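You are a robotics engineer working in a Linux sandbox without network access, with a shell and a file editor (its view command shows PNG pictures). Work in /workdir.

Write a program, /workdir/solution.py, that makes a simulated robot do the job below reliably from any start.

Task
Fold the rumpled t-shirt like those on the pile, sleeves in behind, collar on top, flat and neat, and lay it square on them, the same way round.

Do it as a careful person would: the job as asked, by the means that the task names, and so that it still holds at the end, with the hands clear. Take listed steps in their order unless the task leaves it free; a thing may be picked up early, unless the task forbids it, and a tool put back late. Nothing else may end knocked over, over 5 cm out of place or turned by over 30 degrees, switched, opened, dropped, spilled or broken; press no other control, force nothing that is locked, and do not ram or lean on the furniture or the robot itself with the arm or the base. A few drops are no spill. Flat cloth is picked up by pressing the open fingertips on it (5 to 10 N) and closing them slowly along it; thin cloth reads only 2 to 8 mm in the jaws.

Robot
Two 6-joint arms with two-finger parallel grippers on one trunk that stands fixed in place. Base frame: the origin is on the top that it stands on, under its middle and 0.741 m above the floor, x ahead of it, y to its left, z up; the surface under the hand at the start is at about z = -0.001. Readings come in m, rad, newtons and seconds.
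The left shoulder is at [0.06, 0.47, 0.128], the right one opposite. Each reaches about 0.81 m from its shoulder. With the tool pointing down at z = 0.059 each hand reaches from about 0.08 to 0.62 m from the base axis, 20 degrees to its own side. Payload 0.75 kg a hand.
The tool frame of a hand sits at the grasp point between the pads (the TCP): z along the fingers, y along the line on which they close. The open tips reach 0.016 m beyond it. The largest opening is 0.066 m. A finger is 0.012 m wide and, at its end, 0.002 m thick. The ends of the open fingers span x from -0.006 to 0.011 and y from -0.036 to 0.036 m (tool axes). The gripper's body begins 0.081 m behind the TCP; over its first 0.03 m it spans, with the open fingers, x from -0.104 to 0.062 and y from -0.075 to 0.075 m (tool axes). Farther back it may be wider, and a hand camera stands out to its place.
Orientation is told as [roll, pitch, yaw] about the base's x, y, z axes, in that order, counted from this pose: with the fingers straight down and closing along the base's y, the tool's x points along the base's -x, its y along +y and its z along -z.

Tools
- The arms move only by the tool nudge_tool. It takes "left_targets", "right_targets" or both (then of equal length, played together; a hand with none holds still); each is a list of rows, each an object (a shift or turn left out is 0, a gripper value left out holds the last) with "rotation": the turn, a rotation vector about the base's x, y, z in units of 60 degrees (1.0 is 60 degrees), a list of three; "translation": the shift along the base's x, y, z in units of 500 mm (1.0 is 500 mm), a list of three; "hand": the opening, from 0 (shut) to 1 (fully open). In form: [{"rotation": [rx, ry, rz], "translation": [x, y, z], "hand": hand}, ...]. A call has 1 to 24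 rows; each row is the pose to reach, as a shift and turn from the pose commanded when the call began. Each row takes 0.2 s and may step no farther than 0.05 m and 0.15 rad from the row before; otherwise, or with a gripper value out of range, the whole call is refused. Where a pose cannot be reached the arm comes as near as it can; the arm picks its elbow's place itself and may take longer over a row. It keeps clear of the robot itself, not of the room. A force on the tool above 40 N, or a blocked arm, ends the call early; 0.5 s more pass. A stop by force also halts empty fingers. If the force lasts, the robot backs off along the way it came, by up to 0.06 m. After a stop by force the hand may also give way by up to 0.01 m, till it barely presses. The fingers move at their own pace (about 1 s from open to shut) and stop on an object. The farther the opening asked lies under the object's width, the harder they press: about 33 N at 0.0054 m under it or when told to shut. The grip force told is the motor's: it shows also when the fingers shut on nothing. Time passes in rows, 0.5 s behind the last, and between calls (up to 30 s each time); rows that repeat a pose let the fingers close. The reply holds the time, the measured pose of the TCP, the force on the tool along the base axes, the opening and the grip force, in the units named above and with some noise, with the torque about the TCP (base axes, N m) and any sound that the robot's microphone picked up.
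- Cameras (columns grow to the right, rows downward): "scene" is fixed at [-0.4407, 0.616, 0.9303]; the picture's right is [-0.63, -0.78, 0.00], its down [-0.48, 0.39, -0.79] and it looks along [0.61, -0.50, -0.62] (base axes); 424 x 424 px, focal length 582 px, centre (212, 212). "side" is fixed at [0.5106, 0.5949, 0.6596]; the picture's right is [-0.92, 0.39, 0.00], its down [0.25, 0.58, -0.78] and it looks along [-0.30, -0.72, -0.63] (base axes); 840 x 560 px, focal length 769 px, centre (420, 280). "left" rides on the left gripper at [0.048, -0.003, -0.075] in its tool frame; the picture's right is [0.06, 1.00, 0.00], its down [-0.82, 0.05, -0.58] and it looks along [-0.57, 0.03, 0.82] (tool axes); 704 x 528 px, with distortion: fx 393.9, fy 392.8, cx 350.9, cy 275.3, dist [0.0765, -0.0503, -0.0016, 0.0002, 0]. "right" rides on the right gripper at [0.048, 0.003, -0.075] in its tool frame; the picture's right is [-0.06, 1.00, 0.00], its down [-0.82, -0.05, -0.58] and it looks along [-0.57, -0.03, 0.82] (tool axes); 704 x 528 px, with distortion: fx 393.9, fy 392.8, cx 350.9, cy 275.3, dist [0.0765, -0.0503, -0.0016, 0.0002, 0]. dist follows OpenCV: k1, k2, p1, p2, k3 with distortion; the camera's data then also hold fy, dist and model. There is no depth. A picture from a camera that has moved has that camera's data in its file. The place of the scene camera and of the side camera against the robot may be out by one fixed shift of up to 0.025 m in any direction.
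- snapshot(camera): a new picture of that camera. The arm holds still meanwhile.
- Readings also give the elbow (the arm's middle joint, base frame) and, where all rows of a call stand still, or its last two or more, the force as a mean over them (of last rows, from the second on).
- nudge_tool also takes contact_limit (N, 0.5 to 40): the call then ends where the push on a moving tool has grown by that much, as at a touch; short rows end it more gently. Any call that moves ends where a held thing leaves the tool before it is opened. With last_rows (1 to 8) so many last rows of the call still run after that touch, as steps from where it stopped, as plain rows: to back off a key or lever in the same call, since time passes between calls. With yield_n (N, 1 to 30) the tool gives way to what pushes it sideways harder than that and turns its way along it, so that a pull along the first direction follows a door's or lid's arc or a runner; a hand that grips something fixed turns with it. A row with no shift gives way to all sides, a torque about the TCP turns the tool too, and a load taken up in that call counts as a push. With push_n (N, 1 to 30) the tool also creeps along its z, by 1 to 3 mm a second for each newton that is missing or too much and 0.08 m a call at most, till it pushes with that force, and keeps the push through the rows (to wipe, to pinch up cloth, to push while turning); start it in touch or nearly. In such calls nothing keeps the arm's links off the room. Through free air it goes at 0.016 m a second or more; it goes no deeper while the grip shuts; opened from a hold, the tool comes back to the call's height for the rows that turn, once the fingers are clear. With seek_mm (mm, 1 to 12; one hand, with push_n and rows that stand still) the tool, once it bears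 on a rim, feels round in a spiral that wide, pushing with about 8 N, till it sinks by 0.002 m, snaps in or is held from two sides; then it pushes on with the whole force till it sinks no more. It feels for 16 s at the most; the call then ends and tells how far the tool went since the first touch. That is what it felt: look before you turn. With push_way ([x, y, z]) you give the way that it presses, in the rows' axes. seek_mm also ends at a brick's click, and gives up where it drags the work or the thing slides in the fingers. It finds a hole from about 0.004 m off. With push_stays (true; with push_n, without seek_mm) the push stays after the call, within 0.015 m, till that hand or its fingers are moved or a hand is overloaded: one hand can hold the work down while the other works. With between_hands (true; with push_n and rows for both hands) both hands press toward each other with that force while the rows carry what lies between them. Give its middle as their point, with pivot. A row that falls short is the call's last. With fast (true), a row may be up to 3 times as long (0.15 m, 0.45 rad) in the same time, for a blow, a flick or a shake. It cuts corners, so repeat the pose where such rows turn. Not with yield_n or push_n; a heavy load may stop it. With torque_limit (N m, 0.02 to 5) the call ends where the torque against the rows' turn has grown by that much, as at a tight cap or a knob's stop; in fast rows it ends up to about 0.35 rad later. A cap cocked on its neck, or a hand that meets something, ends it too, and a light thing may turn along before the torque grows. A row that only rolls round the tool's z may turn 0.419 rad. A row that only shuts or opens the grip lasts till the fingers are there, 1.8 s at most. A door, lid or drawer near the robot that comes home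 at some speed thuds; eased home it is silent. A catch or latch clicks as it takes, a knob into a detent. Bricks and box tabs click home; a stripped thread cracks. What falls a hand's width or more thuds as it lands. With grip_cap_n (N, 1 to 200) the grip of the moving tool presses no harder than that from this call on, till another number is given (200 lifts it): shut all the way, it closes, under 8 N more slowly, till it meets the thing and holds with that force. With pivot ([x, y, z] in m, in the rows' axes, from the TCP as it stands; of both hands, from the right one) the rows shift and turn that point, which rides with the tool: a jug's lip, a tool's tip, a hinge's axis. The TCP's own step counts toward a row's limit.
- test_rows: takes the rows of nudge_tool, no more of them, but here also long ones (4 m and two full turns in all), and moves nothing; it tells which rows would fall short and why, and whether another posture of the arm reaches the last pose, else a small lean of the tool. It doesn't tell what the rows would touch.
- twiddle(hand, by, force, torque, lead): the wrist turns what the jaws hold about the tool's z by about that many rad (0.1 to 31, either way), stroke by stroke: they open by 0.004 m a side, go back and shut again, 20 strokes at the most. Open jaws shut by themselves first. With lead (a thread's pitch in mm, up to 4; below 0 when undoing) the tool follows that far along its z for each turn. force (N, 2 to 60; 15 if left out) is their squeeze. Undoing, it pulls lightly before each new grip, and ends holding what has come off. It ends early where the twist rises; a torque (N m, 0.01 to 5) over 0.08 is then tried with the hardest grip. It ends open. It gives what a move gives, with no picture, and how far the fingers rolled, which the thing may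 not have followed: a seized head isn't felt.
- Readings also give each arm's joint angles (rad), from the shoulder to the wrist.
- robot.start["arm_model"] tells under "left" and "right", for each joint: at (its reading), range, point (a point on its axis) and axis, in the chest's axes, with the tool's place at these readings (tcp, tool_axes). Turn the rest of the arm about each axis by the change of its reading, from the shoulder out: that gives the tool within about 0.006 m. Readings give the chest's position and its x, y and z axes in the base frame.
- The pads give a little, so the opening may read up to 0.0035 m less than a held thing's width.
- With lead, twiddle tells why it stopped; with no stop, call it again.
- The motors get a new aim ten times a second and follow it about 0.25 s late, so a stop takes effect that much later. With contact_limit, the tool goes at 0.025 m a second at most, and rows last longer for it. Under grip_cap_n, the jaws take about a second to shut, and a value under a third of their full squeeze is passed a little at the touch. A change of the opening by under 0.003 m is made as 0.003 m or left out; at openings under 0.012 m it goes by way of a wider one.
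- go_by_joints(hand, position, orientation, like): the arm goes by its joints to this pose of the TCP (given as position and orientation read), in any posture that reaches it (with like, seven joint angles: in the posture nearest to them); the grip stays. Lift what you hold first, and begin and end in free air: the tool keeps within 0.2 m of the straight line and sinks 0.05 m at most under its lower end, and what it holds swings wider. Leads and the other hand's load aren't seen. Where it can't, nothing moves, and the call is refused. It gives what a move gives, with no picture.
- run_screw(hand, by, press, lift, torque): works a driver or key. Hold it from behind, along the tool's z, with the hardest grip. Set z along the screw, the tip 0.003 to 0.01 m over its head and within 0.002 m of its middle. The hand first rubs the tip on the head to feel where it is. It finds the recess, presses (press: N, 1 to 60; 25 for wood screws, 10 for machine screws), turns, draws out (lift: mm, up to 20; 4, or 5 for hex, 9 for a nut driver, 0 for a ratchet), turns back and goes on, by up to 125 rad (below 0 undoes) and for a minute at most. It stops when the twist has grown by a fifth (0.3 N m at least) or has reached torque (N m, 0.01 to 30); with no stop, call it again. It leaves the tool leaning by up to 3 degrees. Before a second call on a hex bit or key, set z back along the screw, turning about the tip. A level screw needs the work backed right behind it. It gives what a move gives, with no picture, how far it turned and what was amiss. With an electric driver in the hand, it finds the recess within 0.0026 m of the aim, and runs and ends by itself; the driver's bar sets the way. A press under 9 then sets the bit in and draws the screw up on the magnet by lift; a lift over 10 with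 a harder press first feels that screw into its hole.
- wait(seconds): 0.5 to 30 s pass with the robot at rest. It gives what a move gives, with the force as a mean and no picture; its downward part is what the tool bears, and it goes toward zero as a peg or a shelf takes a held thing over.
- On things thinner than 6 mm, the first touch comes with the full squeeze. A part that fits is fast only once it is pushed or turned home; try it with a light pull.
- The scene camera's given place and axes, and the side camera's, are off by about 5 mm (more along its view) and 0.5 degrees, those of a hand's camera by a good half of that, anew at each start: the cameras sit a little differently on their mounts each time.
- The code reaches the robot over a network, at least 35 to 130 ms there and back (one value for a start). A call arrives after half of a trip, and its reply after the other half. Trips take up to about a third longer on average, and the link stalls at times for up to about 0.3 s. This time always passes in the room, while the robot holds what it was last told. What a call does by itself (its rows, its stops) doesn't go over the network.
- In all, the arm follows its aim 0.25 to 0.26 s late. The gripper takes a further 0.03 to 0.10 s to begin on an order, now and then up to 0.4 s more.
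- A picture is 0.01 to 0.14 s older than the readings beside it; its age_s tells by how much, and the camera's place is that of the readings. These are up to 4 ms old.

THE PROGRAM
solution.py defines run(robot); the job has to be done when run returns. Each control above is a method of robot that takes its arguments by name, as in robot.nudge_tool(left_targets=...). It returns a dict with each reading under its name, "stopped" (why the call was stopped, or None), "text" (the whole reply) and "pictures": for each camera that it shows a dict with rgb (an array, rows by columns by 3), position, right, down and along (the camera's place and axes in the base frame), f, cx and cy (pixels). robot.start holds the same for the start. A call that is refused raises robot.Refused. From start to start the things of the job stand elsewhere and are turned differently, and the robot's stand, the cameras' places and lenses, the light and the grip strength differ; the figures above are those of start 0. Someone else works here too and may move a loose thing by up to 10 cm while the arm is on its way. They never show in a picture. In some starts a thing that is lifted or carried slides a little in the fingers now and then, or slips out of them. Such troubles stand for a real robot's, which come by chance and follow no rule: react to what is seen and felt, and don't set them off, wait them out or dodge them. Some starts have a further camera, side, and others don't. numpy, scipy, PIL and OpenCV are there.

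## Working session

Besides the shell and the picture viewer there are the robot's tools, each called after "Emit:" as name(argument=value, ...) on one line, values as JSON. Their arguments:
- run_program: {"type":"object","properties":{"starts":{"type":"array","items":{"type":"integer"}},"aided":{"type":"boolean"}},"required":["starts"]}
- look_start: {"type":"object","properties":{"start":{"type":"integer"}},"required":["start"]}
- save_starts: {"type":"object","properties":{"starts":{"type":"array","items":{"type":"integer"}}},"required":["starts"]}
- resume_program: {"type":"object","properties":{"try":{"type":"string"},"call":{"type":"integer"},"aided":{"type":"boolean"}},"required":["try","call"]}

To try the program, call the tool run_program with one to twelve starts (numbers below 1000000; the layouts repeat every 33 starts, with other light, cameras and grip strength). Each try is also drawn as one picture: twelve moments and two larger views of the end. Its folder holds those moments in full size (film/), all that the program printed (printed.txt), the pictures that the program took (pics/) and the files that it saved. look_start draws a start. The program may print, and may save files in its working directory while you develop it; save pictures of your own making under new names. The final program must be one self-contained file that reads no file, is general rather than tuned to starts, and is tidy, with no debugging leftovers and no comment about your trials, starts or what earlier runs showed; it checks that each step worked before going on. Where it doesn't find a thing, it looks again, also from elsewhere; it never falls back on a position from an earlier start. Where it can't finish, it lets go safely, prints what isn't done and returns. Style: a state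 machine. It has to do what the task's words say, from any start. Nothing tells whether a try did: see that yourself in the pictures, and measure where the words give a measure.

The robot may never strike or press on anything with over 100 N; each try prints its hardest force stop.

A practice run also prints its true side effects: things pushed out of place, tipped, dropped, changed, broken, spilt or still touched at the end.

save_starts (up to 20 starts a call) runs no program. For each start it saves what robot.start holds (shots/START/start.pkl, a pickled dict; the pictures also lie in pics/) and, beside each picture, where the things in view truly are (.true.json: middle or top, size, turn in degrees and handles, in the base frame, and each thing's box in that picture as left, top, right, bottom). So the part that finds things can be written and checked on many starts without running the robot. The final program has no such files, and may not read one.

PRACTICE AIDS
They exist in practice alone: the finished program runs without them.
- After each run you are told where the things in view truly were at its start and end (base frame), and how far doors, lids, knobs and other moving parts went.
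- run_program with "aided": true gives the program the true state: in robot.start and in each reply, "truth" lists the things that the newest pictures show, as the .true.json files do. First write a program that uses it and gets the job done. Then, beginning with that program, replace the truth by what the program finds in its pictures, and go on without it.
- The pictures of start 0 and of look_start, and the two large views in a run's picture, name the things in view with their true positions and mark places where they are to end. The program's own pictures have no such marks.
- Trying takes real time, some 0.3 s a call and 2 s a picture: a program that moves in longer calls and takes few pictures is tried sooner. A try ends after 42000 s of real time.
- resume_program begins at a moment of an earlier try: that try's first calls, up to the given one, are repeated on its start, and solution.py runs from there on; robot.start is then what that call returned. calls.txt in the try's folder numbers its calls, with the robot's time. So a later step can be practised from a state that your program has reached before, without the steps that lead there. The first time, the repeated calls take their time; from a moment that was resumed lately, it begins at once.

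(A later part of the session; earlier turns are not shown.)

View /workdir/pics/scenes0.png

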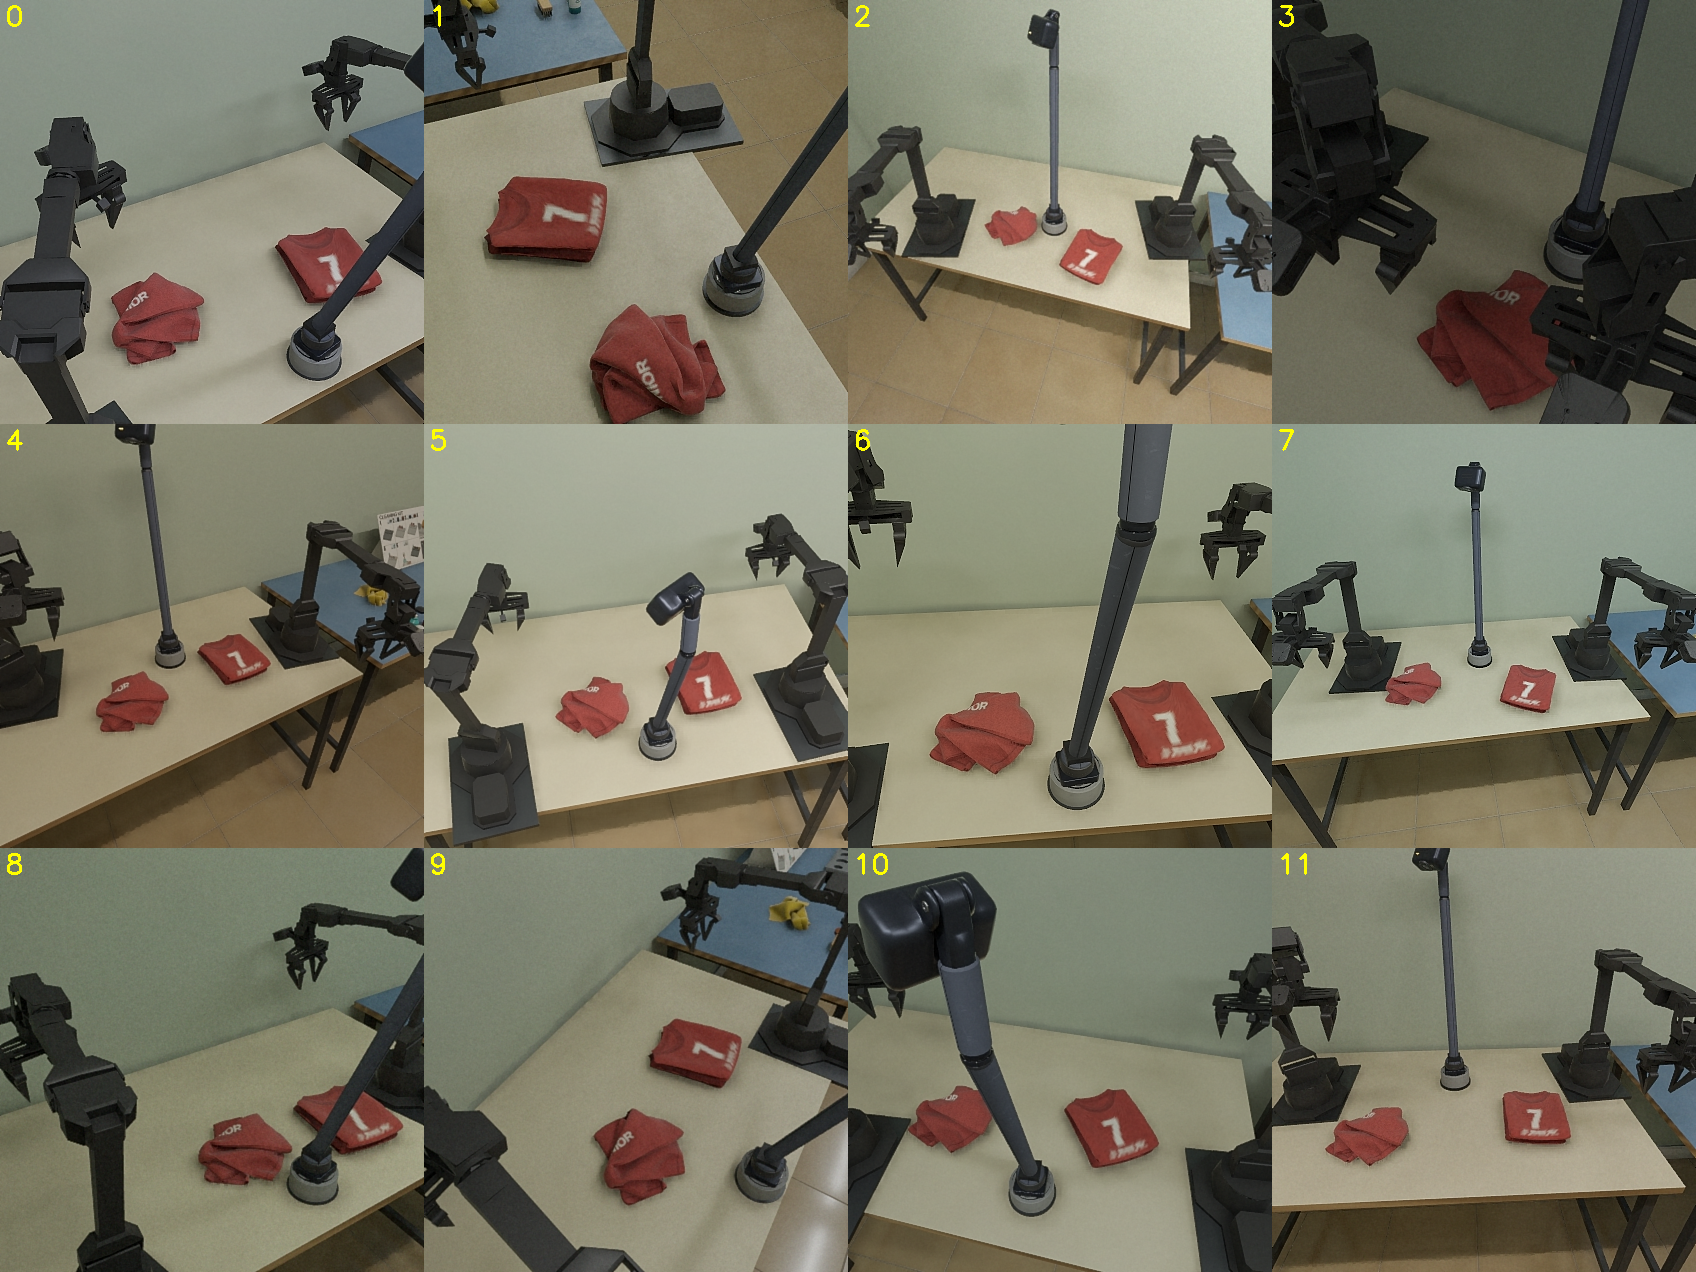

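View /workdir/pics/scenes1.png

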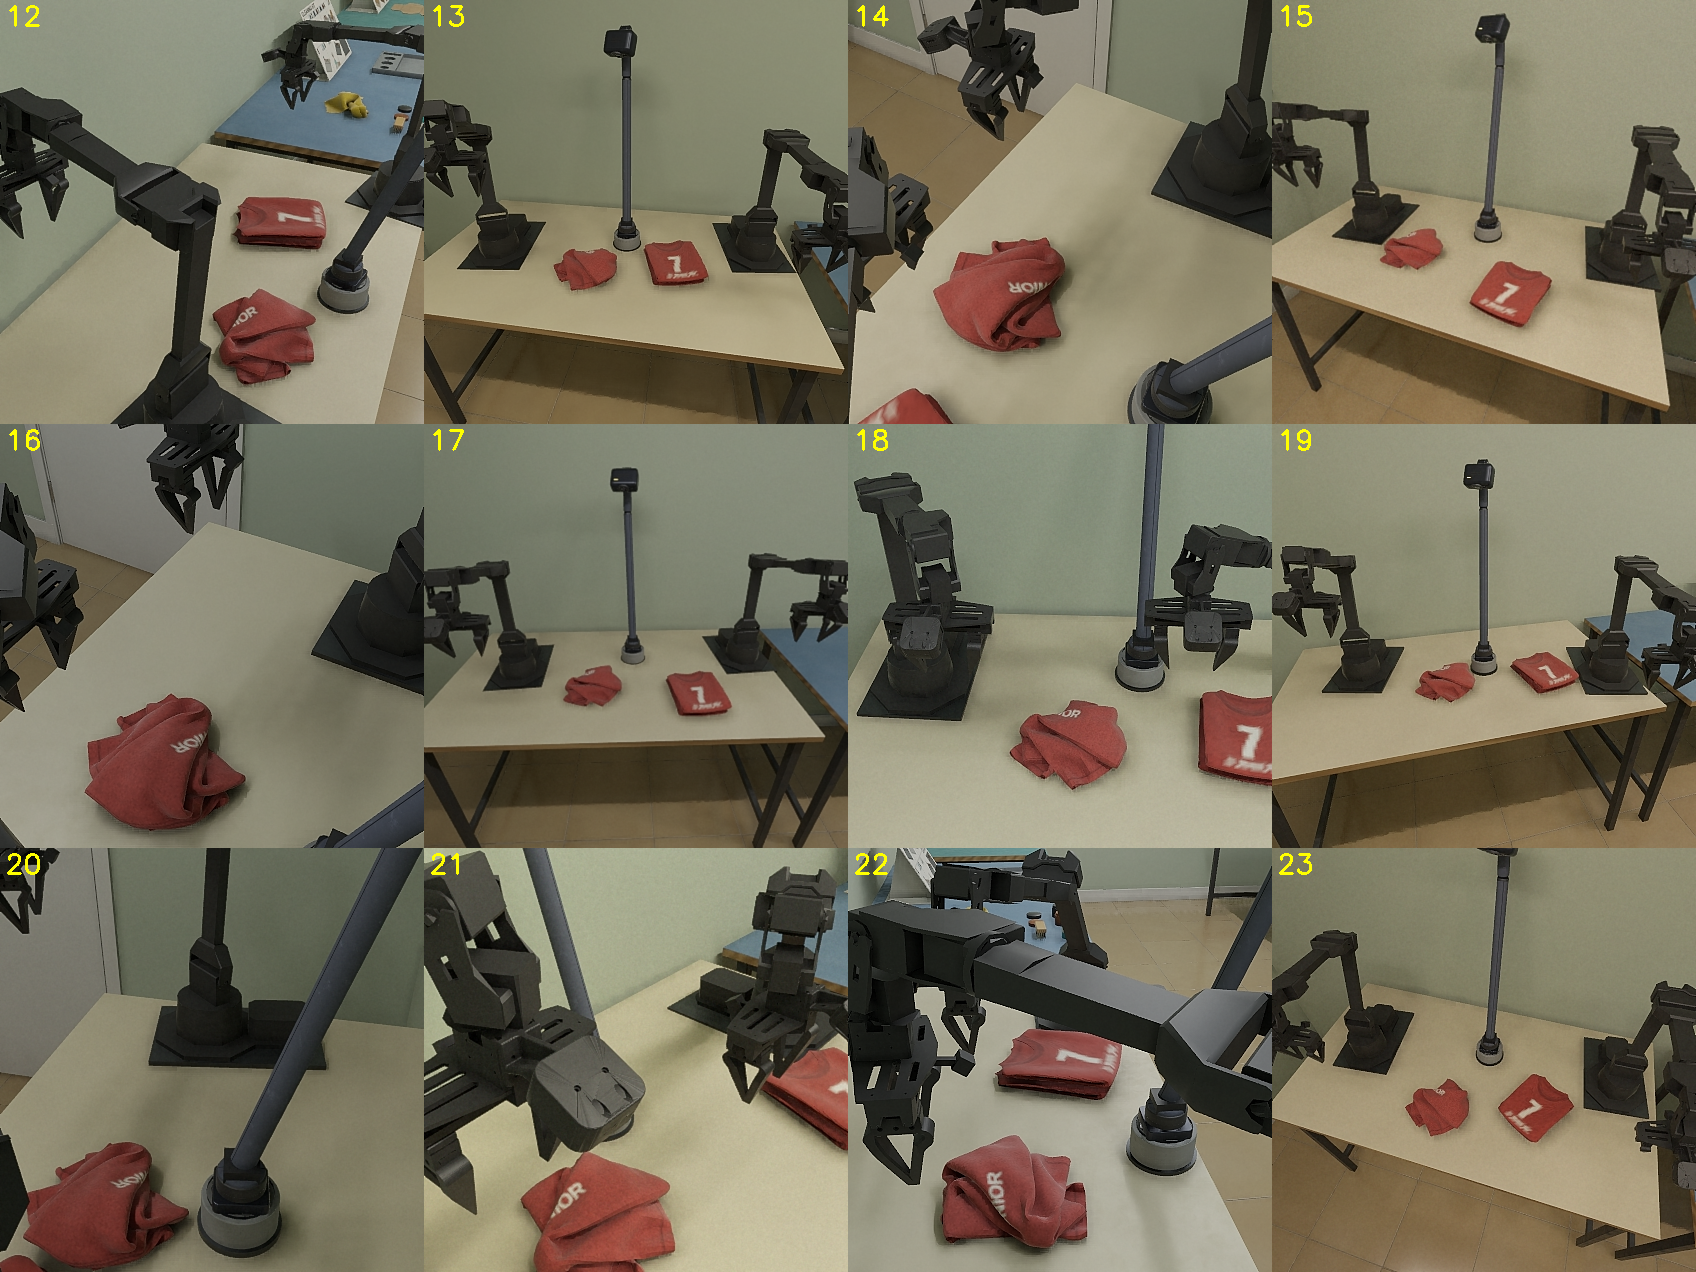

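View /workdir/pics/scenes2.png

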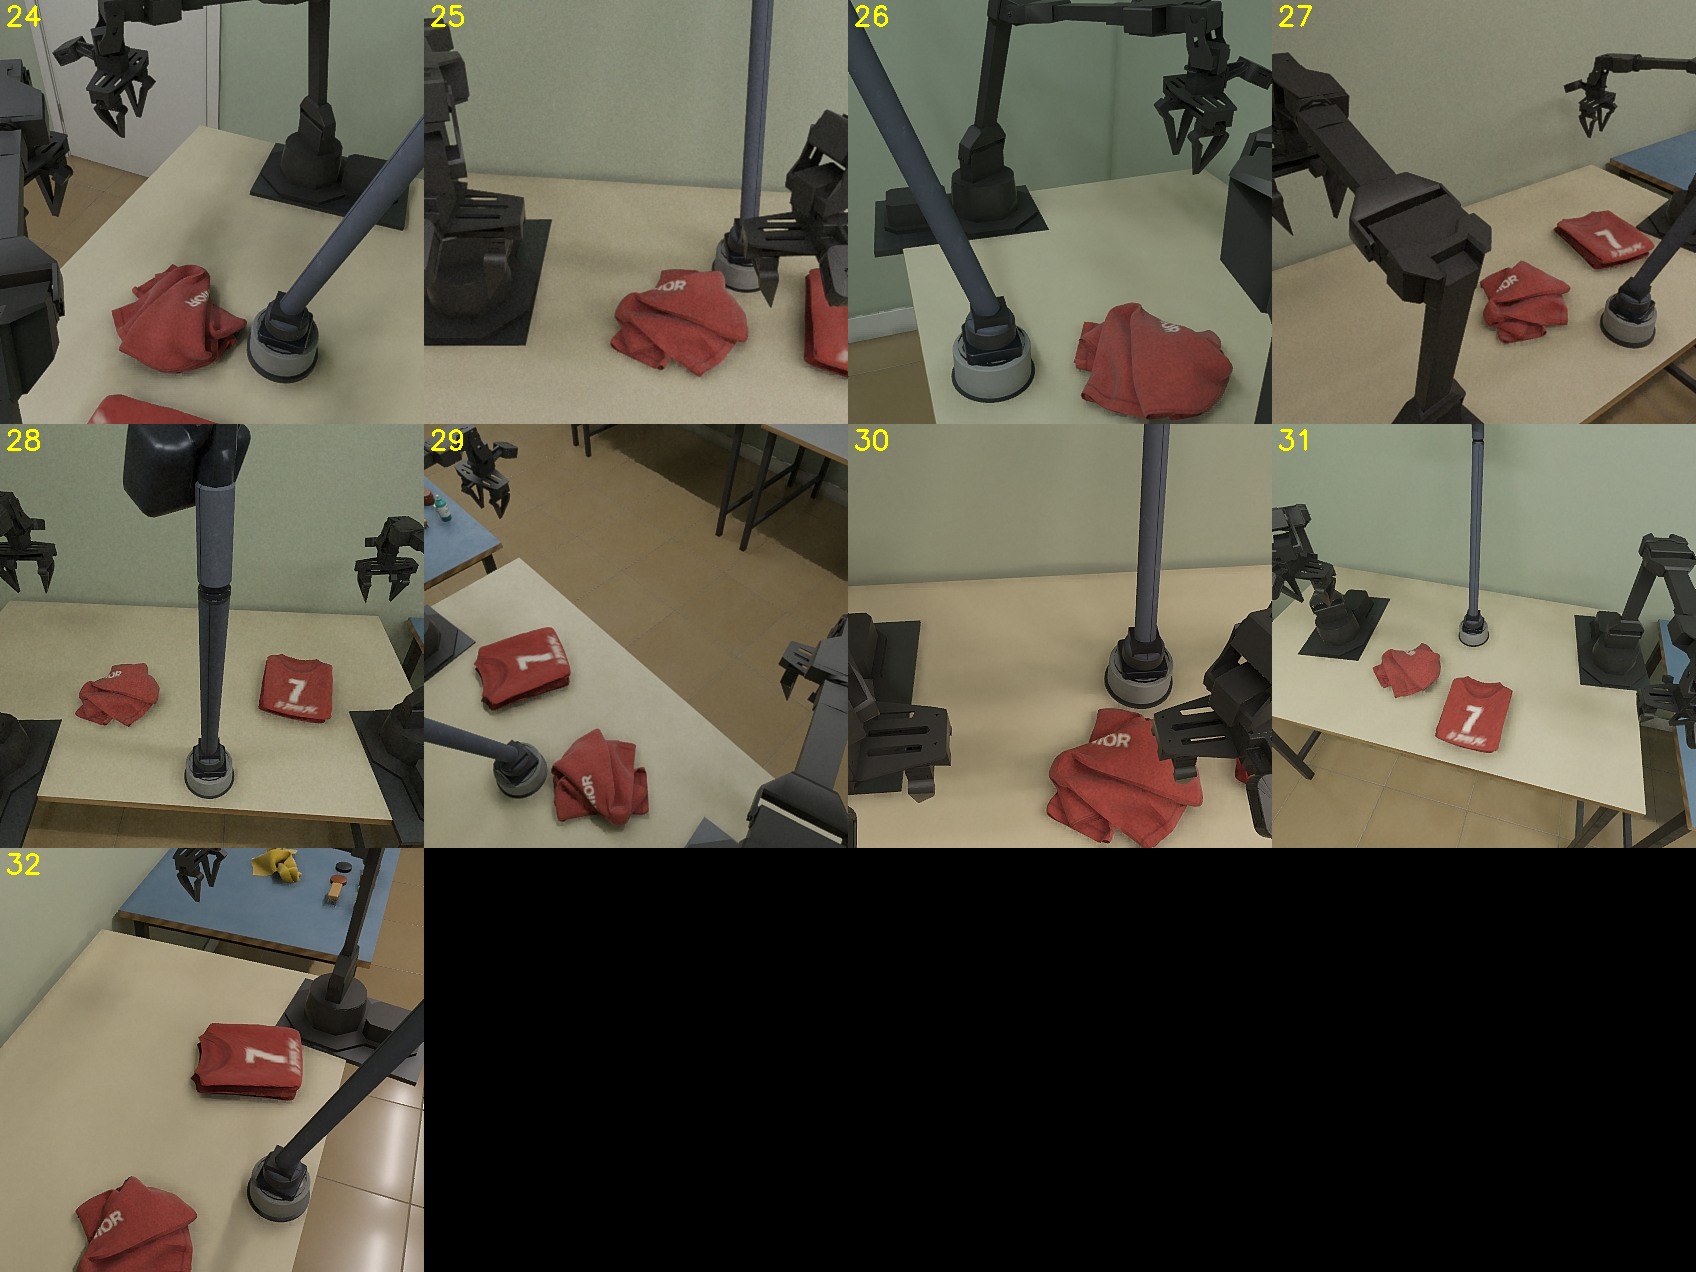

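```bash
cd /workdir; mkdir -p dev; cat > dev/common.py <<'EOF'
import pickle,json,numpy as np,cv2,glob,os
def load(i): return pickle.load(open(f'/workdir/shots/{i}/start.pkl','rb'))
def truth(i):
    out={}
    for c in ['scene','side','left','right']:
        f=f'/workdir/shots/{i}/pics/000_{c}.true.json'
        if not os.path.exists(f): continue
        for t in json.load(open(f))['things']:
            out[(t['name'],tuple(t['centre']))]=t
    return list(out.values())
def proj(p,P):
    d=np.asarray(P,float)-np.asarray(p['position'])
    z=d@np.asarray(p['along']); x=d@np.asarray(p['right'])/z; y=d@np.asarray(p['down'])/z
    if 'dist' in p:
        k1,k2,p1,p2,k3=p['dist']; r=np.minimum(x*x+y*y,2.0); s=1+k1*r+k2*r*r+k3*r**3
        x,y=x*s+2*p1*x*y+p2*(r+2*x*x),y*s+p1*(r+2*y*y)+2*p2*x*y
    u=p['f']*x+p['cx']; v=p.get('fy',p['f'])*y+p['cy']
    return np.where(z>0.01,u,-1e4),np.where(z>0.01,v,-1e4)
def top(p,x0=-0.5,x1=0.8,y0=-0.9,y1=0.9,res=0.004,z=0):
    X,Y=np.meshgrid(np.arange(x1,x0,-res),np.arange(y1,y0,-res),indexing='ij')
    u,v=proj(p,np.stack([X,Y,X*0+z],-1))
    return cv2.remap(np.ascontiguousarray(p['rgb'][:,:,::-1]),u.astype('f4'),v.astype('f4'),cv2.INTER_LINEAR)
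def loadpic(f):
    p=json.load(open(f[:-4]+'.json')); p['rgb']=cv2.imread(f)[:,:,::-1].copy()
    for k in ('position','right','down','along'): p[k]=np.array(p[k],float)
    return p
EOF
cd dev; python3 -c "
from common import *
for i in range(33):
    t=[t for t in truth(i) if t['name']=='red t-shirt'][0]
    c=np.array(t['centre']); n=np.array(t['neck'])-c; a=np.arctan2(n[1],n[0])
    R=np.array([[np.cos(a),np.sin(a)],[-np.sin(a),np.cos(a)]])
    print(i,round(np.degrees(a)),np.round((np.array(t['own_corners'])-c)[:,:2]@R.T,3).tolist())
ims=[]
for i in range(33):
    s=load(i)
    a=top(s['pictures']['scene'],res=0.005); b=top(s['pictures']['side'],res=0.005)
    im=np.where((a.sum(2)>b.sum(2))[...,None],a,b).copy()
    cv2.putText(im,str(i),(5,25),0,0.9,(0,255,255),2)
    for x in np.arange(-0.4,0.8,0.1):
      for y in np.arange(-0.8,0.9,0.1): cv2.circle(im,(round((0.9-y)/0.005),round((0.8-x)/0.005)),1 if abs(x)>0.01 else 2,(255,0,0),-1)
    ims.append(im)
ims+=[im*0]*2
cv2.imwrite('../pics/tops.png',np.vstack([np.hstack(ims[r*5:r*5+5]) for r in range(7)]))
"
```

```text
0 46 [[-0.053, 0.013], [0.007, 0.003], [-0.012, -0.069], [0.037, 0.118]]
1 70 [[-0.054, 0.012], [0.007, 0.002], [-0.011, -0.069], [0.035, 0.119]]
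2 -168 [[-0.054, 0.012], [0.007, 0.001], [-0.011, -0.069], [0.036, 0.118]]
3 -139 [[-0.054, 0.012], [0.006, 0.003], [-0.012, -0.069], [0.036, 0.118]]
4 -128 [[-0.054, 0.012], [0.007, 0.003], [-0.011, -0.068], [0.036, 0.118]]
5 14 [[-0.054, 0.011], [0.008, 0.001], [-0.011, -0.069], [0.036, 0.118]]
6 32 [[-0.055, 0.012], [0.006, 0.002], [-0.012, -0.069], [0.034, 0.118]]
7 -129 [[-0.054, 0.013], [0.007, 0.003], [-0.013, -0.069], [0.037, 0.118]]
8 14 [[-0.055, 0.013], [0.007, 0.002], [-0.012, -0.069], [0.035, 0.118]]
9 31 [[-0.055, 0.012], [0.006, 0.002], [-0.012, -0.07], [0.033, 0.119]]
10 39 [[-0.054, 0.012], [0.007, 0.002], [-0.012, -0.069], [0.035, 0.118]]
11 -149 [[-0.054, 0.011], [0.007, 0.003], [-0.01, -0.07], [0.035, 0.118]]
12 28 [[-0.054, 0.012], [0.007, 0.002], [-0.011, -0.07], [0.034, 0.118]]
13 -174 [[-0.054, 0.012], [0.007, 0.002], [-0.01, -0.069], [0.034, 0.118]]
14 -171 [[-0.054, 0.011], [0.007, 0.002], [-0.01, -0.069], [0.034, 0.118]]
15 -124 [[-0.054, 0.013], [0.007, 0.002], [-0.013, -0.069], [0.036, 0.118]]
16 -142 [[-0.054, 0.012], [0.007, 0.002], [-0.011, -0.069], [0.035, 0.119]]
17 -139 [[-0.055, 0.012], [0.006, 0.003], [-0.012, -0.069], [0.035, 0.118]]
18 -152 [[-0.054, 0.012], [0.007, 0.002], [-0.011, -0.069], [0.035, 0.119]]
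19 -142 [[-0.054, 0.013], [0.007, 0.002], [-0.013, -0.069], [0.035, 0.118]]
20 -161 [[-0.055, 0.013], [0.006, 0.003], [-0.013, -0.069], [0.036, 0.118]]
21 -135 [[-0.054, 0.011], [0.006, 0.002], [-0.011, -0.07], [0.033, 0.118]]
22 63 [[-0.054, 0.013], [0.007, 0.002], [-0.013, -0.068], [0.037, 0.118]]
23 -154 [[-0.054, 0.013], [0.007, 0.002], [-0.012, -0.069], [0.037, 0.118]]
24 -140 [[-0.054, 0.012], [0.007, 0.002], [-0.011, -0.069], [0.035, 0.118]]
25 -144 [[-0.055, 0.012], [0.006, 0.002], [-0.013, -0.069], [0.035, 0.117]]
26 42 [[-0.054, 0.012], [0.008, 0.003], [-0.011, -0.069], [0.035, 0.118]]
27 34 [[-0.054, 0.013], [0.007, 0.003], [-0.012, -0.069], [0.035, 0.119]]
28 43 [[-0.054, 0.012], [0.006, 0.002], [-0.012, -0.069], [0.035, 0.118]]
29 -161 [[-0.054, 0.013], [0.007, 0.002], [-0.012, -0.069], [0.035, 0.118]]
30 -144 [[-0.054, 0.013], [0.007, 0.003], [-0.013, -0.069], [0.037, 0.118]]
31 -162 [[-0.055, 0.013], [0.006, 0.003], [-0.012, -0.069], [0.034, 0.118]]
32 23 [[-0.054, 0.011], [0.007, 0.001], [-0.011, -0.069], [0.035, 0.118]]
```

View /workdir/pics/tops.png

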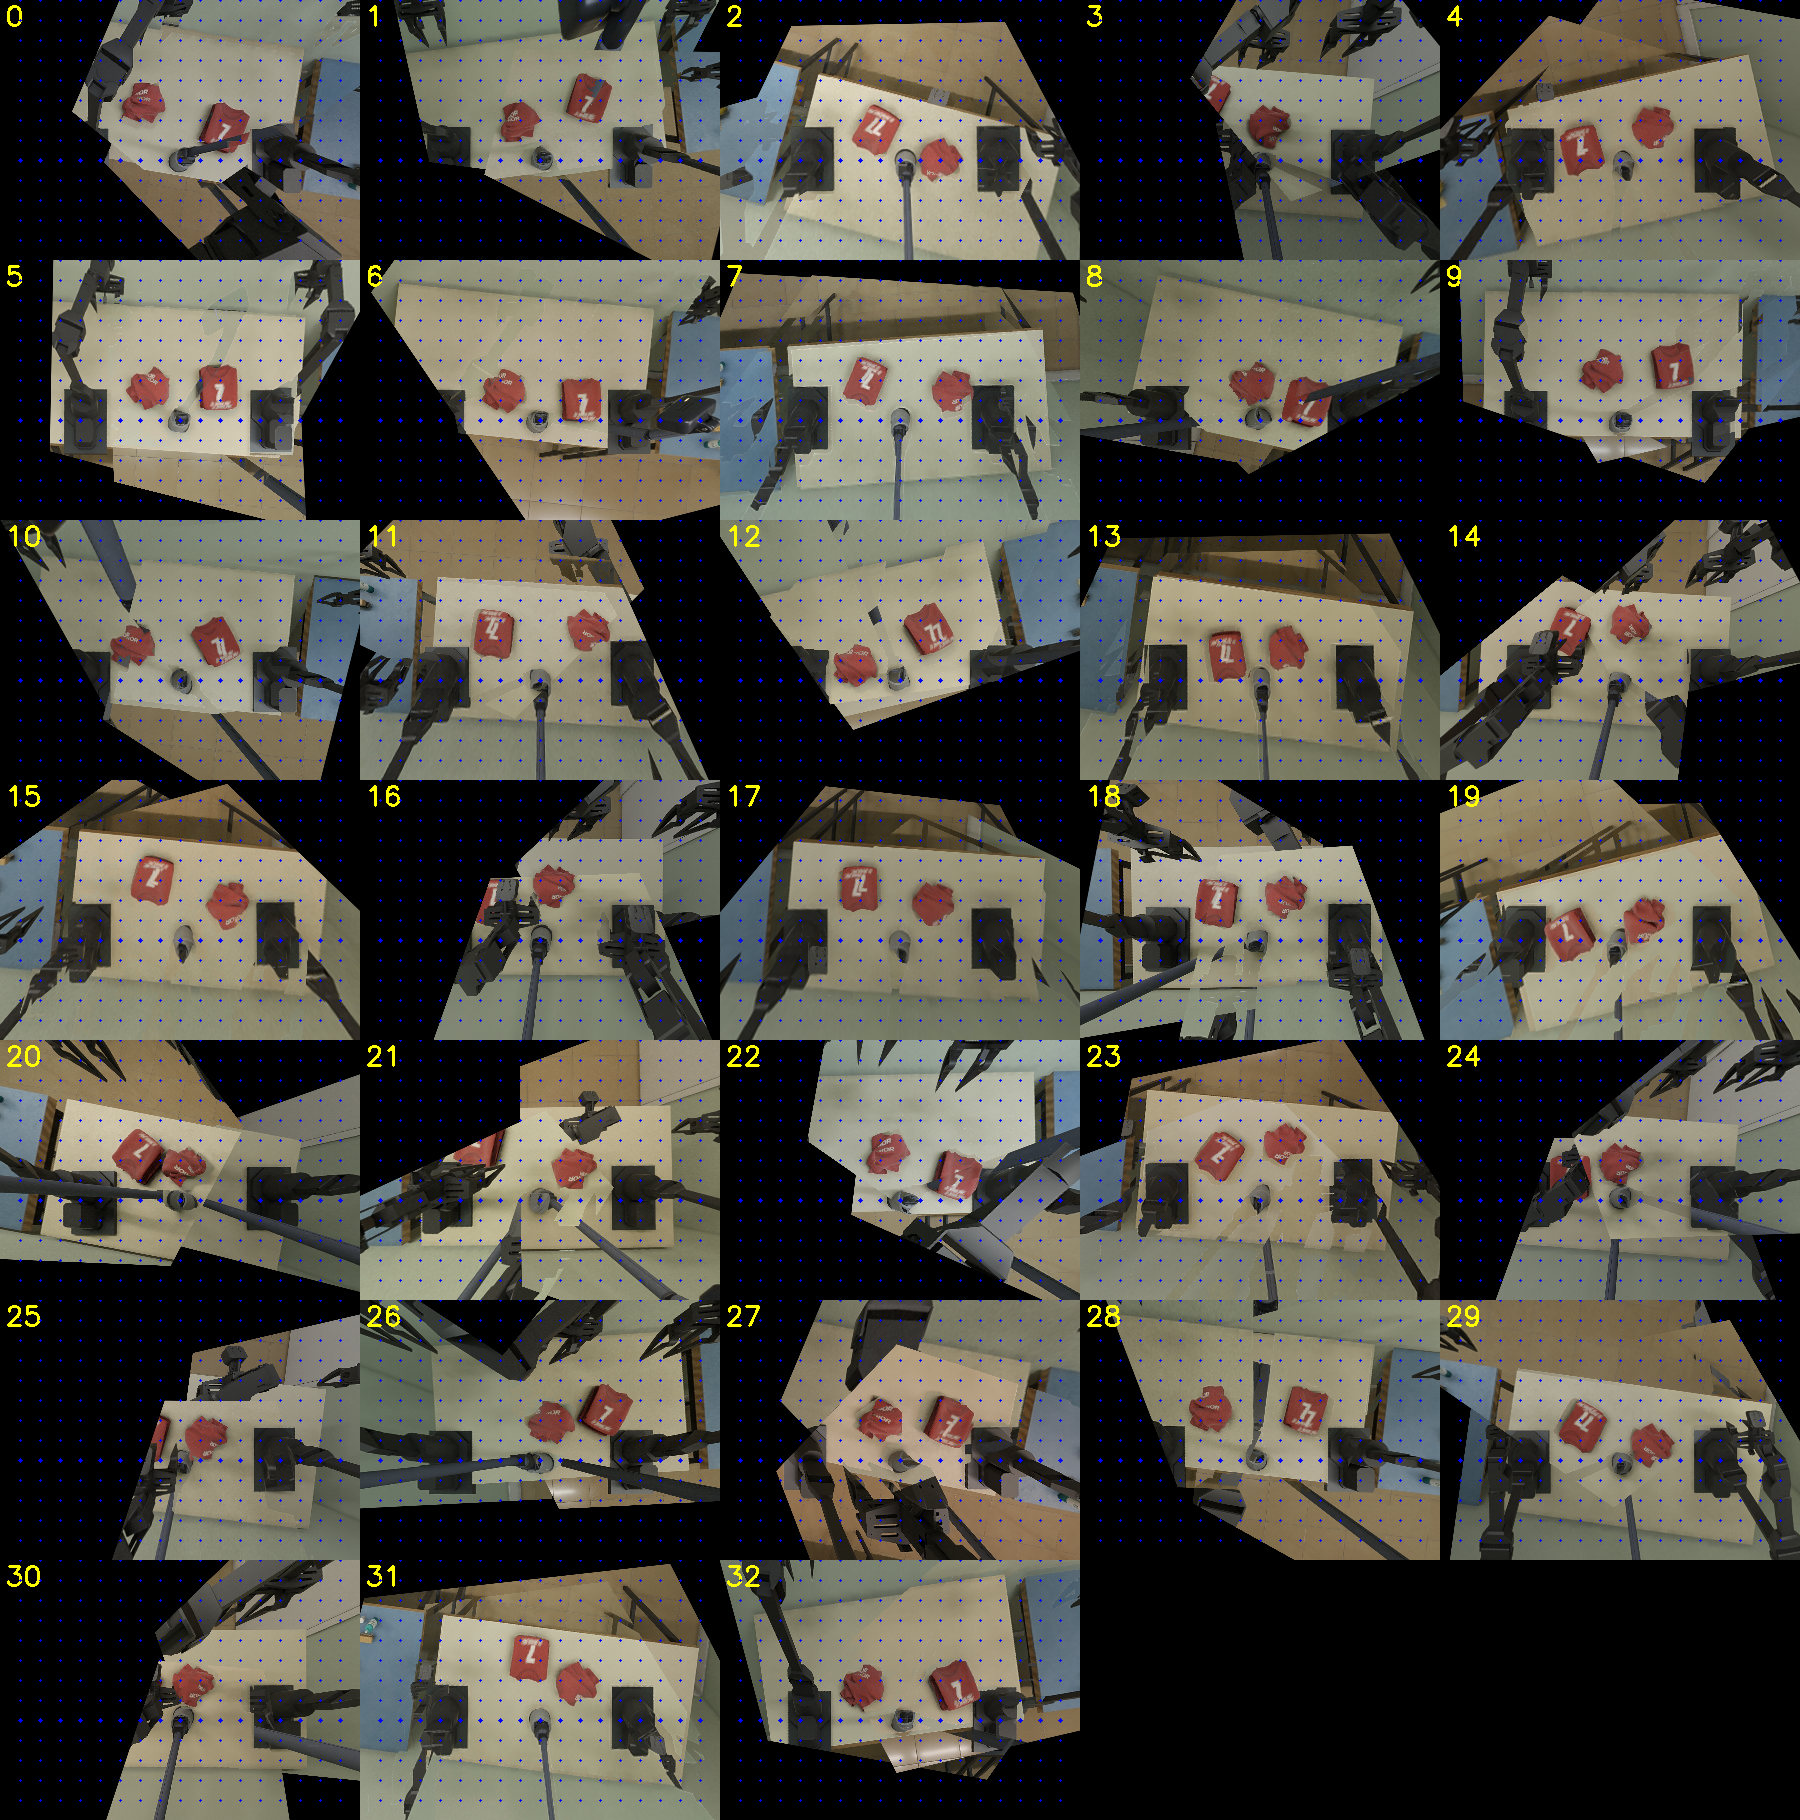

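```bash
cd /workdir
cat > dev/lib0.py <<'EOF'
import time, pickle, os
import numpy as np, cv2
from scipy.spatial.transform import Rotation as Rot
DOWN=np.diag([-1.,1,-1])
def rpy(r,p,y): return Rot.from_euler('xyz',[r,p,y])
class Arms:
    def __init__(s,robot):
        s.r=robot; s.last=robot.start
        s.p={h:np.array(s.last[h+'_position']) for h in('left','right')}
        s.R={h:rpy(*s.last[h+'_orientation']) for h in('left','right')}
    def show(s,tag=''):
        L=s.last
        print(tag,'t',L['time_s'],L['stopped'],*[f"\n   {h} cmd {np.round(s.p[h],3)} at {L[h+'_position']} o {L[h+'_orientation']} F {L[h+'_wrist_force']} op {L[h+'_opening']} {L[h+'_finger_force']}" for h in('left','right')])
    def move(s,goals,step=0.04,turn=0.13,hold=0,**kw):
        n=1
        for h,(p,R,g) in goals.items():
            if p is not None: n=max(n,np.linalg.norm(np.array(p)-s.p[h])/step)
            if R is not None: n=max(n,(R*s.R[h].inv()).magnitude()/turn)
        n=int(np.ceil(n)); fr=[(i+1)/n for i in range(n)]+[1]*hold
        path={}
        for h,(p,R,g) in goals.items():
            p=s.p[h] if p is None else np.array(p,float); R=s.R[h] if R is None else R
            rv=(R*s.R[h].inv()).as_rotvec()
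            path[h]=[(s.p[h]+f*(p-s.p[h]),Rot.from_rotvec(f*rv)*s.R[h],g) for f in fr]
        return s.play(path,**kw)
    def play(s,path,**kw):
        n=len(next(iter(path.values())))
        for a in range(0,n,24):
            args={}
            for h,rows in path.items():
                out=[]
                for p,R,g in rows[a:a+24]:
                    d={'translation':((p-s.p[h])/0.5).tolist(),'rotation':((R*s.R[h].inv()).as_rotvec()/np.radians(60)).tolist()}
                    if g is not None: d['hand']=float(g)
                    out.append(d)
                args[h+'_targets']=out
            s.last=s.r.nudge_tool(**args,**kw)
            for h,rows in path.items(): s.p[h],s.R[h],_=rows[a:a+24][-1]
            if s.last['stopped']:
                print('STOP',s.last['text']); 
                for h in path: s.p[h]=np.array(s.last[h+'_position']); s.R[h]=rpy(*s.last[h+'_orientation'])
                break
        return s.last
def shirt(rep):
    t=rep.get('truth')
    if isinstance(t,dict): t=t.get('things')
    for x in t or []:
        if x['name']=='red t-shirt': return x
EOF
cat > dev/e1.py <<'EOF'
def run(robot):
    print(os.getcwd(), os.listdir('.'))
    print([m for m in dir(robot) if not m.startswith('_')])
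    A=Arms(robot); print(robot.start.get('truth'))
    c=np.array(shirt(robot.start)['centre'])
    t=time.time()
    r=A.move({'left':([c[0]-0.01,c[1]+0.03,0.22],Rot.from_euler('z',-1.2)*Rot.from_euler('y',0.3),None)})
    print(time.time()-t, r['text'], r.keys(), r['pictures'].keys()); t=time.time()
    r=robot.snapshot(camera='left'); print(time.time()-t, r['text'], r.keys()); t=time.time()
    A.move({'left':(None,None,0)}); print(time.time()-t)
    r=robot.snapshot(camera='left')
    A.move({'left':([c[0],c[1],0.09],rpy(0,0,-1.2),1)}); A.show()
    r=robot.snapshot(camera='left'); t=time.time()
    A.move({'left':([c[0],c[1],0.035],None,1)},step=0.02); A.show(); print(time.time()-t); t=time.time()
    A.move({'left':(None,None,0)}); A.show(); print(time.time()-t); t=time.time()
    r=robot.snapshot(camera='left'); t=time.time()
    A.move({'left':([c[0],c[1],0.25],None,0)}); A.show(); print(time.time()-t); t=time.time()
    A.move({'left':([0.33,0.1,0.55],Rot.from_euler('z',-0.94)*Rot.from_euler('y',-1.3),0),'right':([0.33,-0.3,0.25],Rot.from_euler('z',1.57)*Rot.from_euler('y',-1.2),1)}); A.show(); print(time.time()-t); t=time.time()
    for cam in ('right','scene','side'): r=robot.snapshot(camera=cam)
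    print(shirt(r))
EOF
cat dev/lib0.py dev/e1.py > solution.py
```

```text
(no output)
```

Emit:
run_program(starts=[6], aided=true)

```text
start 6: the program ran to its end; ended at 15 s after 14 calls; force stops 0; side effects: team shirt is still touched; picture: runs/003_start6/film.png
truly, at the start (base frame, m): red t-shirt middle [0.157, 0.155, 0.021], its own corners (two of the hem, then the upper outer ends) [[0.104, 0.136, 0.002], [0.161, 0.16, 0.001], [0.184, 0.09, 0.0], [0.123, 0.273, 0.001]], the middle of its top edge [0.206, 0.186, 0.001], 22% lying open; folded red t-shirt middle [0.105, -0.216, 0.03], turned -88.0 degrees; folded red t-shirt middle [0.118, -0.207, 0.009], turned -90.0 degrees
truly, at the end (base frame, m): red t-shirt middle [0.345, 0.056, 0.474], its own corners (two of the hem, then the upper outer ends) [[0.315, -0.003, 0.338], [0.349, -0.002, 0.497], [0.359, -0.022, 0.472], [0.343, 0.042, 0.295]], the middle of its top edge [0.365, 0.031, 0.457], 11% lying open; folded red t-shirt middle [0.105, -0.216, 0.03], turned -88.0 degrees; folded red t-shirt middle [0.118, -0.207, 0.009], turned -90.0 degrees
066, 0.0, 1.735, -0.003, 1.492, -0.005]
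right_elbow: [0.1, -0.4699, 0.431]
left joints allow a turn about the tool's z of: [2.967, -2.967]
chest position: [0.0, 0.0, 0.1282]
chest axes: [[1.0, 0.0, 0.0], [0.0, 1.0, 0.0], [0.0, 0.0, 1.0]] dict_keys(['stopped', 'text', 'time_s', 'left_position', 'left_orientation', 'left_wrist_force', 'left_ft_torque', 'left_opening', 'left_finger_force', 'left_joint angles', 'left_elbow', 'right_position', 'right_orientation', 'right_wrist_force', 'right_ft_torque', 'right_opening', 'right_finger_force', 'right_joint angles', 'right_elbow', "left joints allow a turn about the tool's z of", 'chest position', 'chest axes', 'truth', 'pictures']) dict_keys([])
0.6029016971588135 taken dict_keys(['stopped', 'text', 'taken', 'truth', 'pictures'])
0.6345100402832031
 t 6.0 None 
   left cmd [0.157 0.155 0.09 ] at [0.1582, 0.1561, 0.0942] o [-0.004, -0.005, -1.199] F [1.5, -0.8, 2.8] op 0.0659 0.0 
   right cmd [ 0.394 -0.47   0.202] at [0.3942, -0.4704, 0.2018] o [-0.004, 0.019, 0.005] F [0.2, -0.4, 0.3] op 0.0659 0.1
 t 7.3 None 
   left cmd [0.157 0.155 0.035] at [0.1583, 0.1576, 0.0402] o [-0.005, -0.011, -1.196] F [1.0, -2.1, 4.3] op 0.0659 0.0 
   right cmd [ 0.394 -0.47   0.202] at [0.3942, -0.4704, 0.2018] o [-0.004, 0.019, 0.005] F [0.5, 0.0, -0.5] op 0.0659 0.0
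4.156909704208374
 t 9.5 None 
   left cmd [0.157 0.155 0.035] at [0.1574, 0.1577, 0.0385] o [-0.011, -0.009, -1.194] F [-0.9, 0.5, 2.7] op 0.0074 20.9 
   right cmd [ 0.394 -0.47   0.202] at [0.3942, -0.4704, 0.2018] o [-0.004, 0.019, 0.005] F [1.3, -0.2, -0.3] op 0.0659 0.1
18.179661989212036
 t 11.5 None 
   left cmd [0.157 0.155 0.25 ] at [0.1554, 0.1566, 0.2412] o [-0.011, 0.022, -1.199] F [0.9, 1.4, -4.9] op 0.0073 20.5 
   right cmd [ 0.394 -0.47   0.202] at [0.3942, -0.4705, 0.2018] o [-0.004, 0.019, 0.005] F [0.8, -0.4, 0.4] op 0.0659 0.0
12.282568216323853
 t 15.1 None 
   left cmd [0.33 0.1  0.55] at [0.3292, 0.0972, 0.5405] o [-0.004, -1.274, -0.948] F [-3.8, 5.1, -10.1] op 0.0071 20.2 
   right cmd [ 0.33 -0.3   0.25] at [0.332, -0.3021, 0.2515] o [0.04, -1.208, 1.527] F [-2.0, 0.3, 1.5] op 0.0659 0.0
21.864134073257446
{'name': 'red t-shirt', 'centre': [0.345, 0.056, 0.474], 'corners': [[0.278, 0.029, 0.54], [0.352, -0.031, 0.48], [0.412, 0.095, 0.427], [0.336, 0.132, 0.471]], 'top_z': 0.583, 'own_corners': [[0.316, -0.002, 0.338], [0.349, -0.002, 0.497], [0.359, -0.021, 0.472], [0.344, 0.043, 0.295]], 'lies_open': 0.11, 'neck': [0.366, 0.03, 0.458]}
```

```bash
cd /workdir; ls -R runs/003_start6; head -c 2500 runs/003_start6/printed.txt; cat runs/003_start6/calls.txt | cut -c1-200
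```

```text
runs/003_start6:
calls.txt
film
film.png
pics
printed.txt
solution.py

runs/003_start6/film:
00_0s.png
01_0s.png
02_6s.png
03_6s.png
04_6s.png
05_11s.png
06_11s.png
07_15s.png
08_15s.png
09_15s.png
10_15s.png
11_15s.png

runs/003_start6/pics:
000_left.json
000_left.png
000_right.json
000_right.png
000_scene.json
000_scene.png
000_side.json
000_side.png
002_left.json
002_left.png
004_left.json
004_left.png
007_left.json
007_left.png
010_left.json
010_left.png
014_right.json
014_right.png
015_scene.json
015_scene.png
016_side.json
016_side.png
/workdir/runs/003_start6 ['.link', 'solution.py', 'printed.txt', 'pics']
['Refused', 'start']
[{'name': 'red t-shirt', 'centre': [0.157, 0.155, 0.021], 'corners': [[0.045, 0.148, 0.014], [0.151, 0.06, 0.016], [0.266, 0.176, 0.01], [0.112, 0.276, 0.005]], 'top_z': 0.064, 'own_corners': [[0.104, 0.136, 0.002], [0.161, 0.16, 0.001], [0.184, 0.09, 0.0], [0.123, 0.273, 0.001]], 'lies_open': 0.22, 'neck': [0.206, 0.186, 0.001]}, {'name': 'folded red t-shirt', 'centre': [0.105, -0.216, 0.03], 'size': [0.189, 0.229, 0.021], 'yaw': -88.0, 'tilt': 0, 'foot_top_z': [0.02, 0.041]}, {'name': 'folded red t-shirt', 'centre': [0.118, -0.207, 0.009], 'size': [0.189, 0.229, 0.021], 'yaw': -90.0, 'tilt': 0, 'foot_top_z': [-0.003, 0.022]}]
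1.073559284210205 time_s: 2.6
left_position: [0.1472, 0.1858, 0.223]
left_orientation: [-0.003, 0.29, -1.19]
left_wrist_force: [1.2, -1.3, 4.7]
left_ft_torque: [0.09, 0.01, 0.06]
left_opening: 0.0659
left_finger_force: 0.0
left_joint angles: [1.258, -0.017, 0.0, 1.635, 0.023, 1.812, 0.07]
left_elbow: [0.0771, 0.418, 0.429]
right_position: [0.3942, -0.4704, 0.2018]
right_orientation: [-0.004, 0.019, 0.005]
right_wrist_force: [-0.3, 0.2, -0.8]
right_ft_torque: [0.05, -0.1, 0.05]
right_opening: 0.0659
right_finger_force: 0.0
right_joint angles: [0.0, -0.066, 0.0, 1.735, -0.003, 1.492, -0.005]
right_elbow: [0.1, -0.4699, 0.431]
left joints allow a turn about the tool's z of: [2.967, -2.967]
chest position: [0.0, 0.0, 0.1282]
chest axes: [[1.0, 0.0, 0.0], [0.0, 1.0, 0.0], [0.0, 0.0, 1.0]] dict_keys(['stopped', 'text', 'time_s', 'left_position', 'left_orientation', 'left_wrist_force', 'left_ft_torque', 'left_opening', 'left_finger_force', 'left_joint angles', 'left_elbow', 'right_position', 'right_orientation', 'right_wrist_force', 'right_ft_torque', 'right_opening', 'right_finger_force', 'right_joint angles', 'right_elbow', "left joints allow a turn about the tool's z of", 'chest position', 'chest axes', 'truth', 'pictures']) dict_keys([])
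0.6029016971588135 taken dict_keys(['stopped', 'text', 'taken', 'truth', 'pictures'])
0.6345100402832031
 t 6.0 None 
   left cmd [0.157 0.155 0.09 ] at [0.1582, 0.1561, 0.0942] o [-0.004, -0.005, -1.199] F [1.5, -0.8, 2.8] op 0.0659 0.0 
   right cmd [ 0.394 -0.47   0.202] at [0.3942, -0.4704, 0.2018] o [-0.004, 0.019, 0.005] F [0.2, -0.4, 0.3] op 0.0659 0.1
 t 7.3 None 
   left cmd [0.157 0.155 0.035] at [0.1583, 0.1576, 0.0402] o [-0.005, -0.011, -1.196] F [1.0, -2.1, 4.3] op 0.0659 0.0 
   right cmd [ 0.391 2.6 s nudge_tool
2 2.7 s snapshot
3 4.3 s nudge_tool
4 4.5 s snapshot
5 6.0 s nudge_tool
6 6.1 s snapshot
7 7.3 s nudge_tool
8 9.5 s nudge_tool
9 9.6 s snapshot
10 11.5 s nudge_tool
11 15.1 s nudge_tool
12 15.2 s snapshot
13 15.3 s snapshot
14 15.4 s snapshot
```

View /workdir/runs/003_start6/film.png

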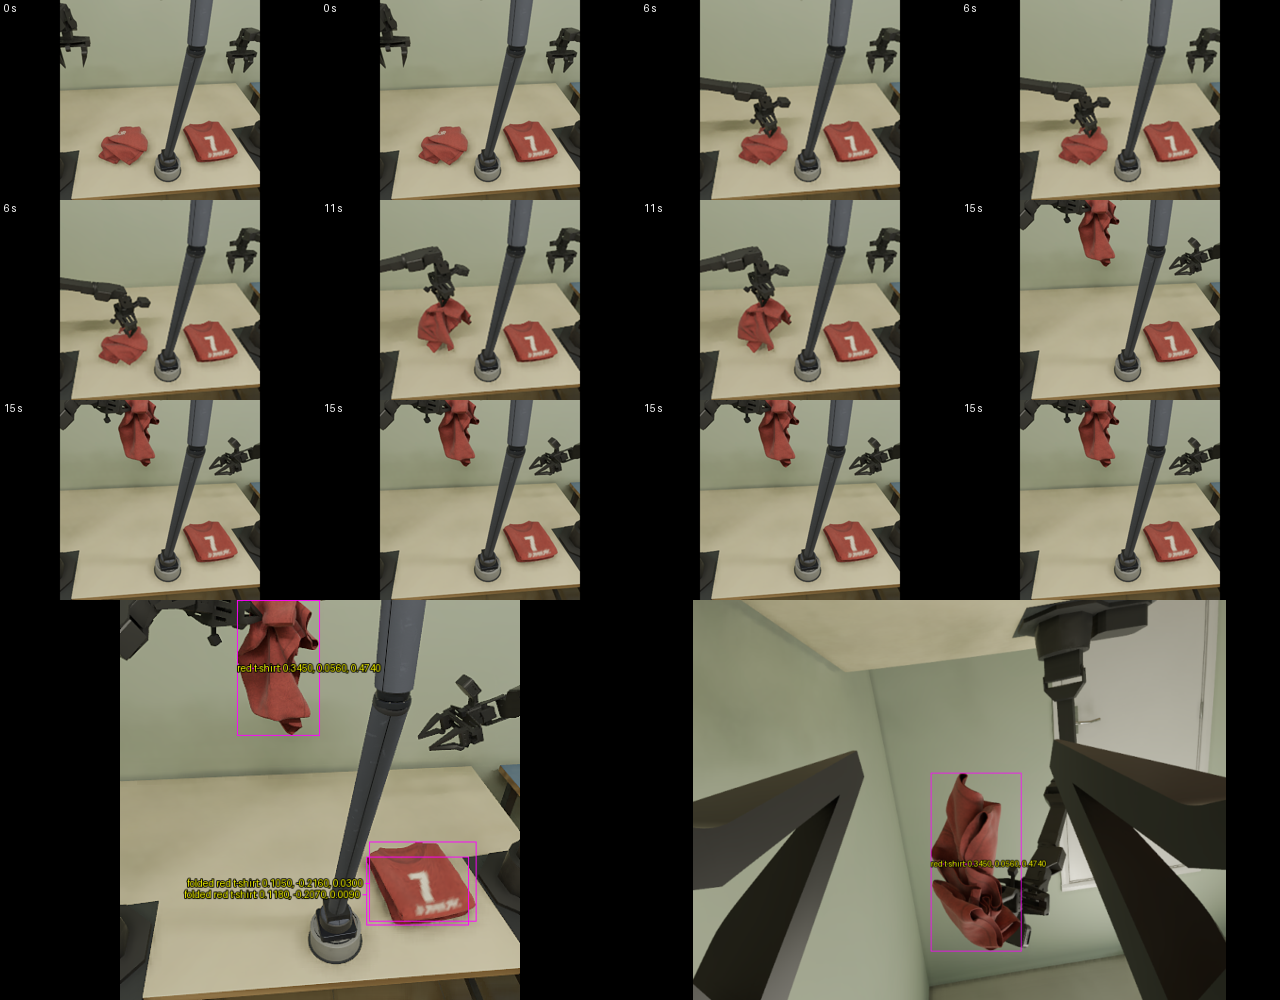

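```bash
cd /workdir; cat > dev/mont.py <<'EOF'
import sys,cv2,numpy as np,os
# mont.py out cols width files...
out,cols,w=sys.argv[1],int(sys.argv[2]),int(sys.argv[3]); ims=[]
for f in sys.argv[4:]:
    im=cv2.imread(f)
    if im is None: continue
    im=cv2.resize(im,(w,int(im.shape[0]*w/im.shape[1])),interpolation=cv2.INTER_AREA if im.shape[1]>w else cv2.INTER_CUBIC)
    t=f.replace('runs/','').replace('pics/','').replace('start','s').replace('.png','').replace('.jpg','')
    cv2.putText(im,t,(3,14),0,0.45,(0,0,0),3);cv2.putText(im,t,(3,14),0,0.45,(0,255,255),1); ims.append(im)
rows=[]
for r in range(0,len(ims),cols):
    R=ims[r:r+cols]; h=max(i.shape[0] for i in R)
    R=[np.pad(i,((0,h-i.shape[0]),(0,0),(0,0))) for i in R]; R+=[R[0]*0]*(cols-len(R)); rows.append(np.hstack(R))
cv2.imwrite(out,np.vstack(rows))
EOF
python3 dev/mont.py pics/m.png 2 704 runs/003_start6/pics/00[247]_left.png runs/003_start6/pics/010_left.png runs/003_start6/pics/01[46]*.png
```

```text
(no output)
```

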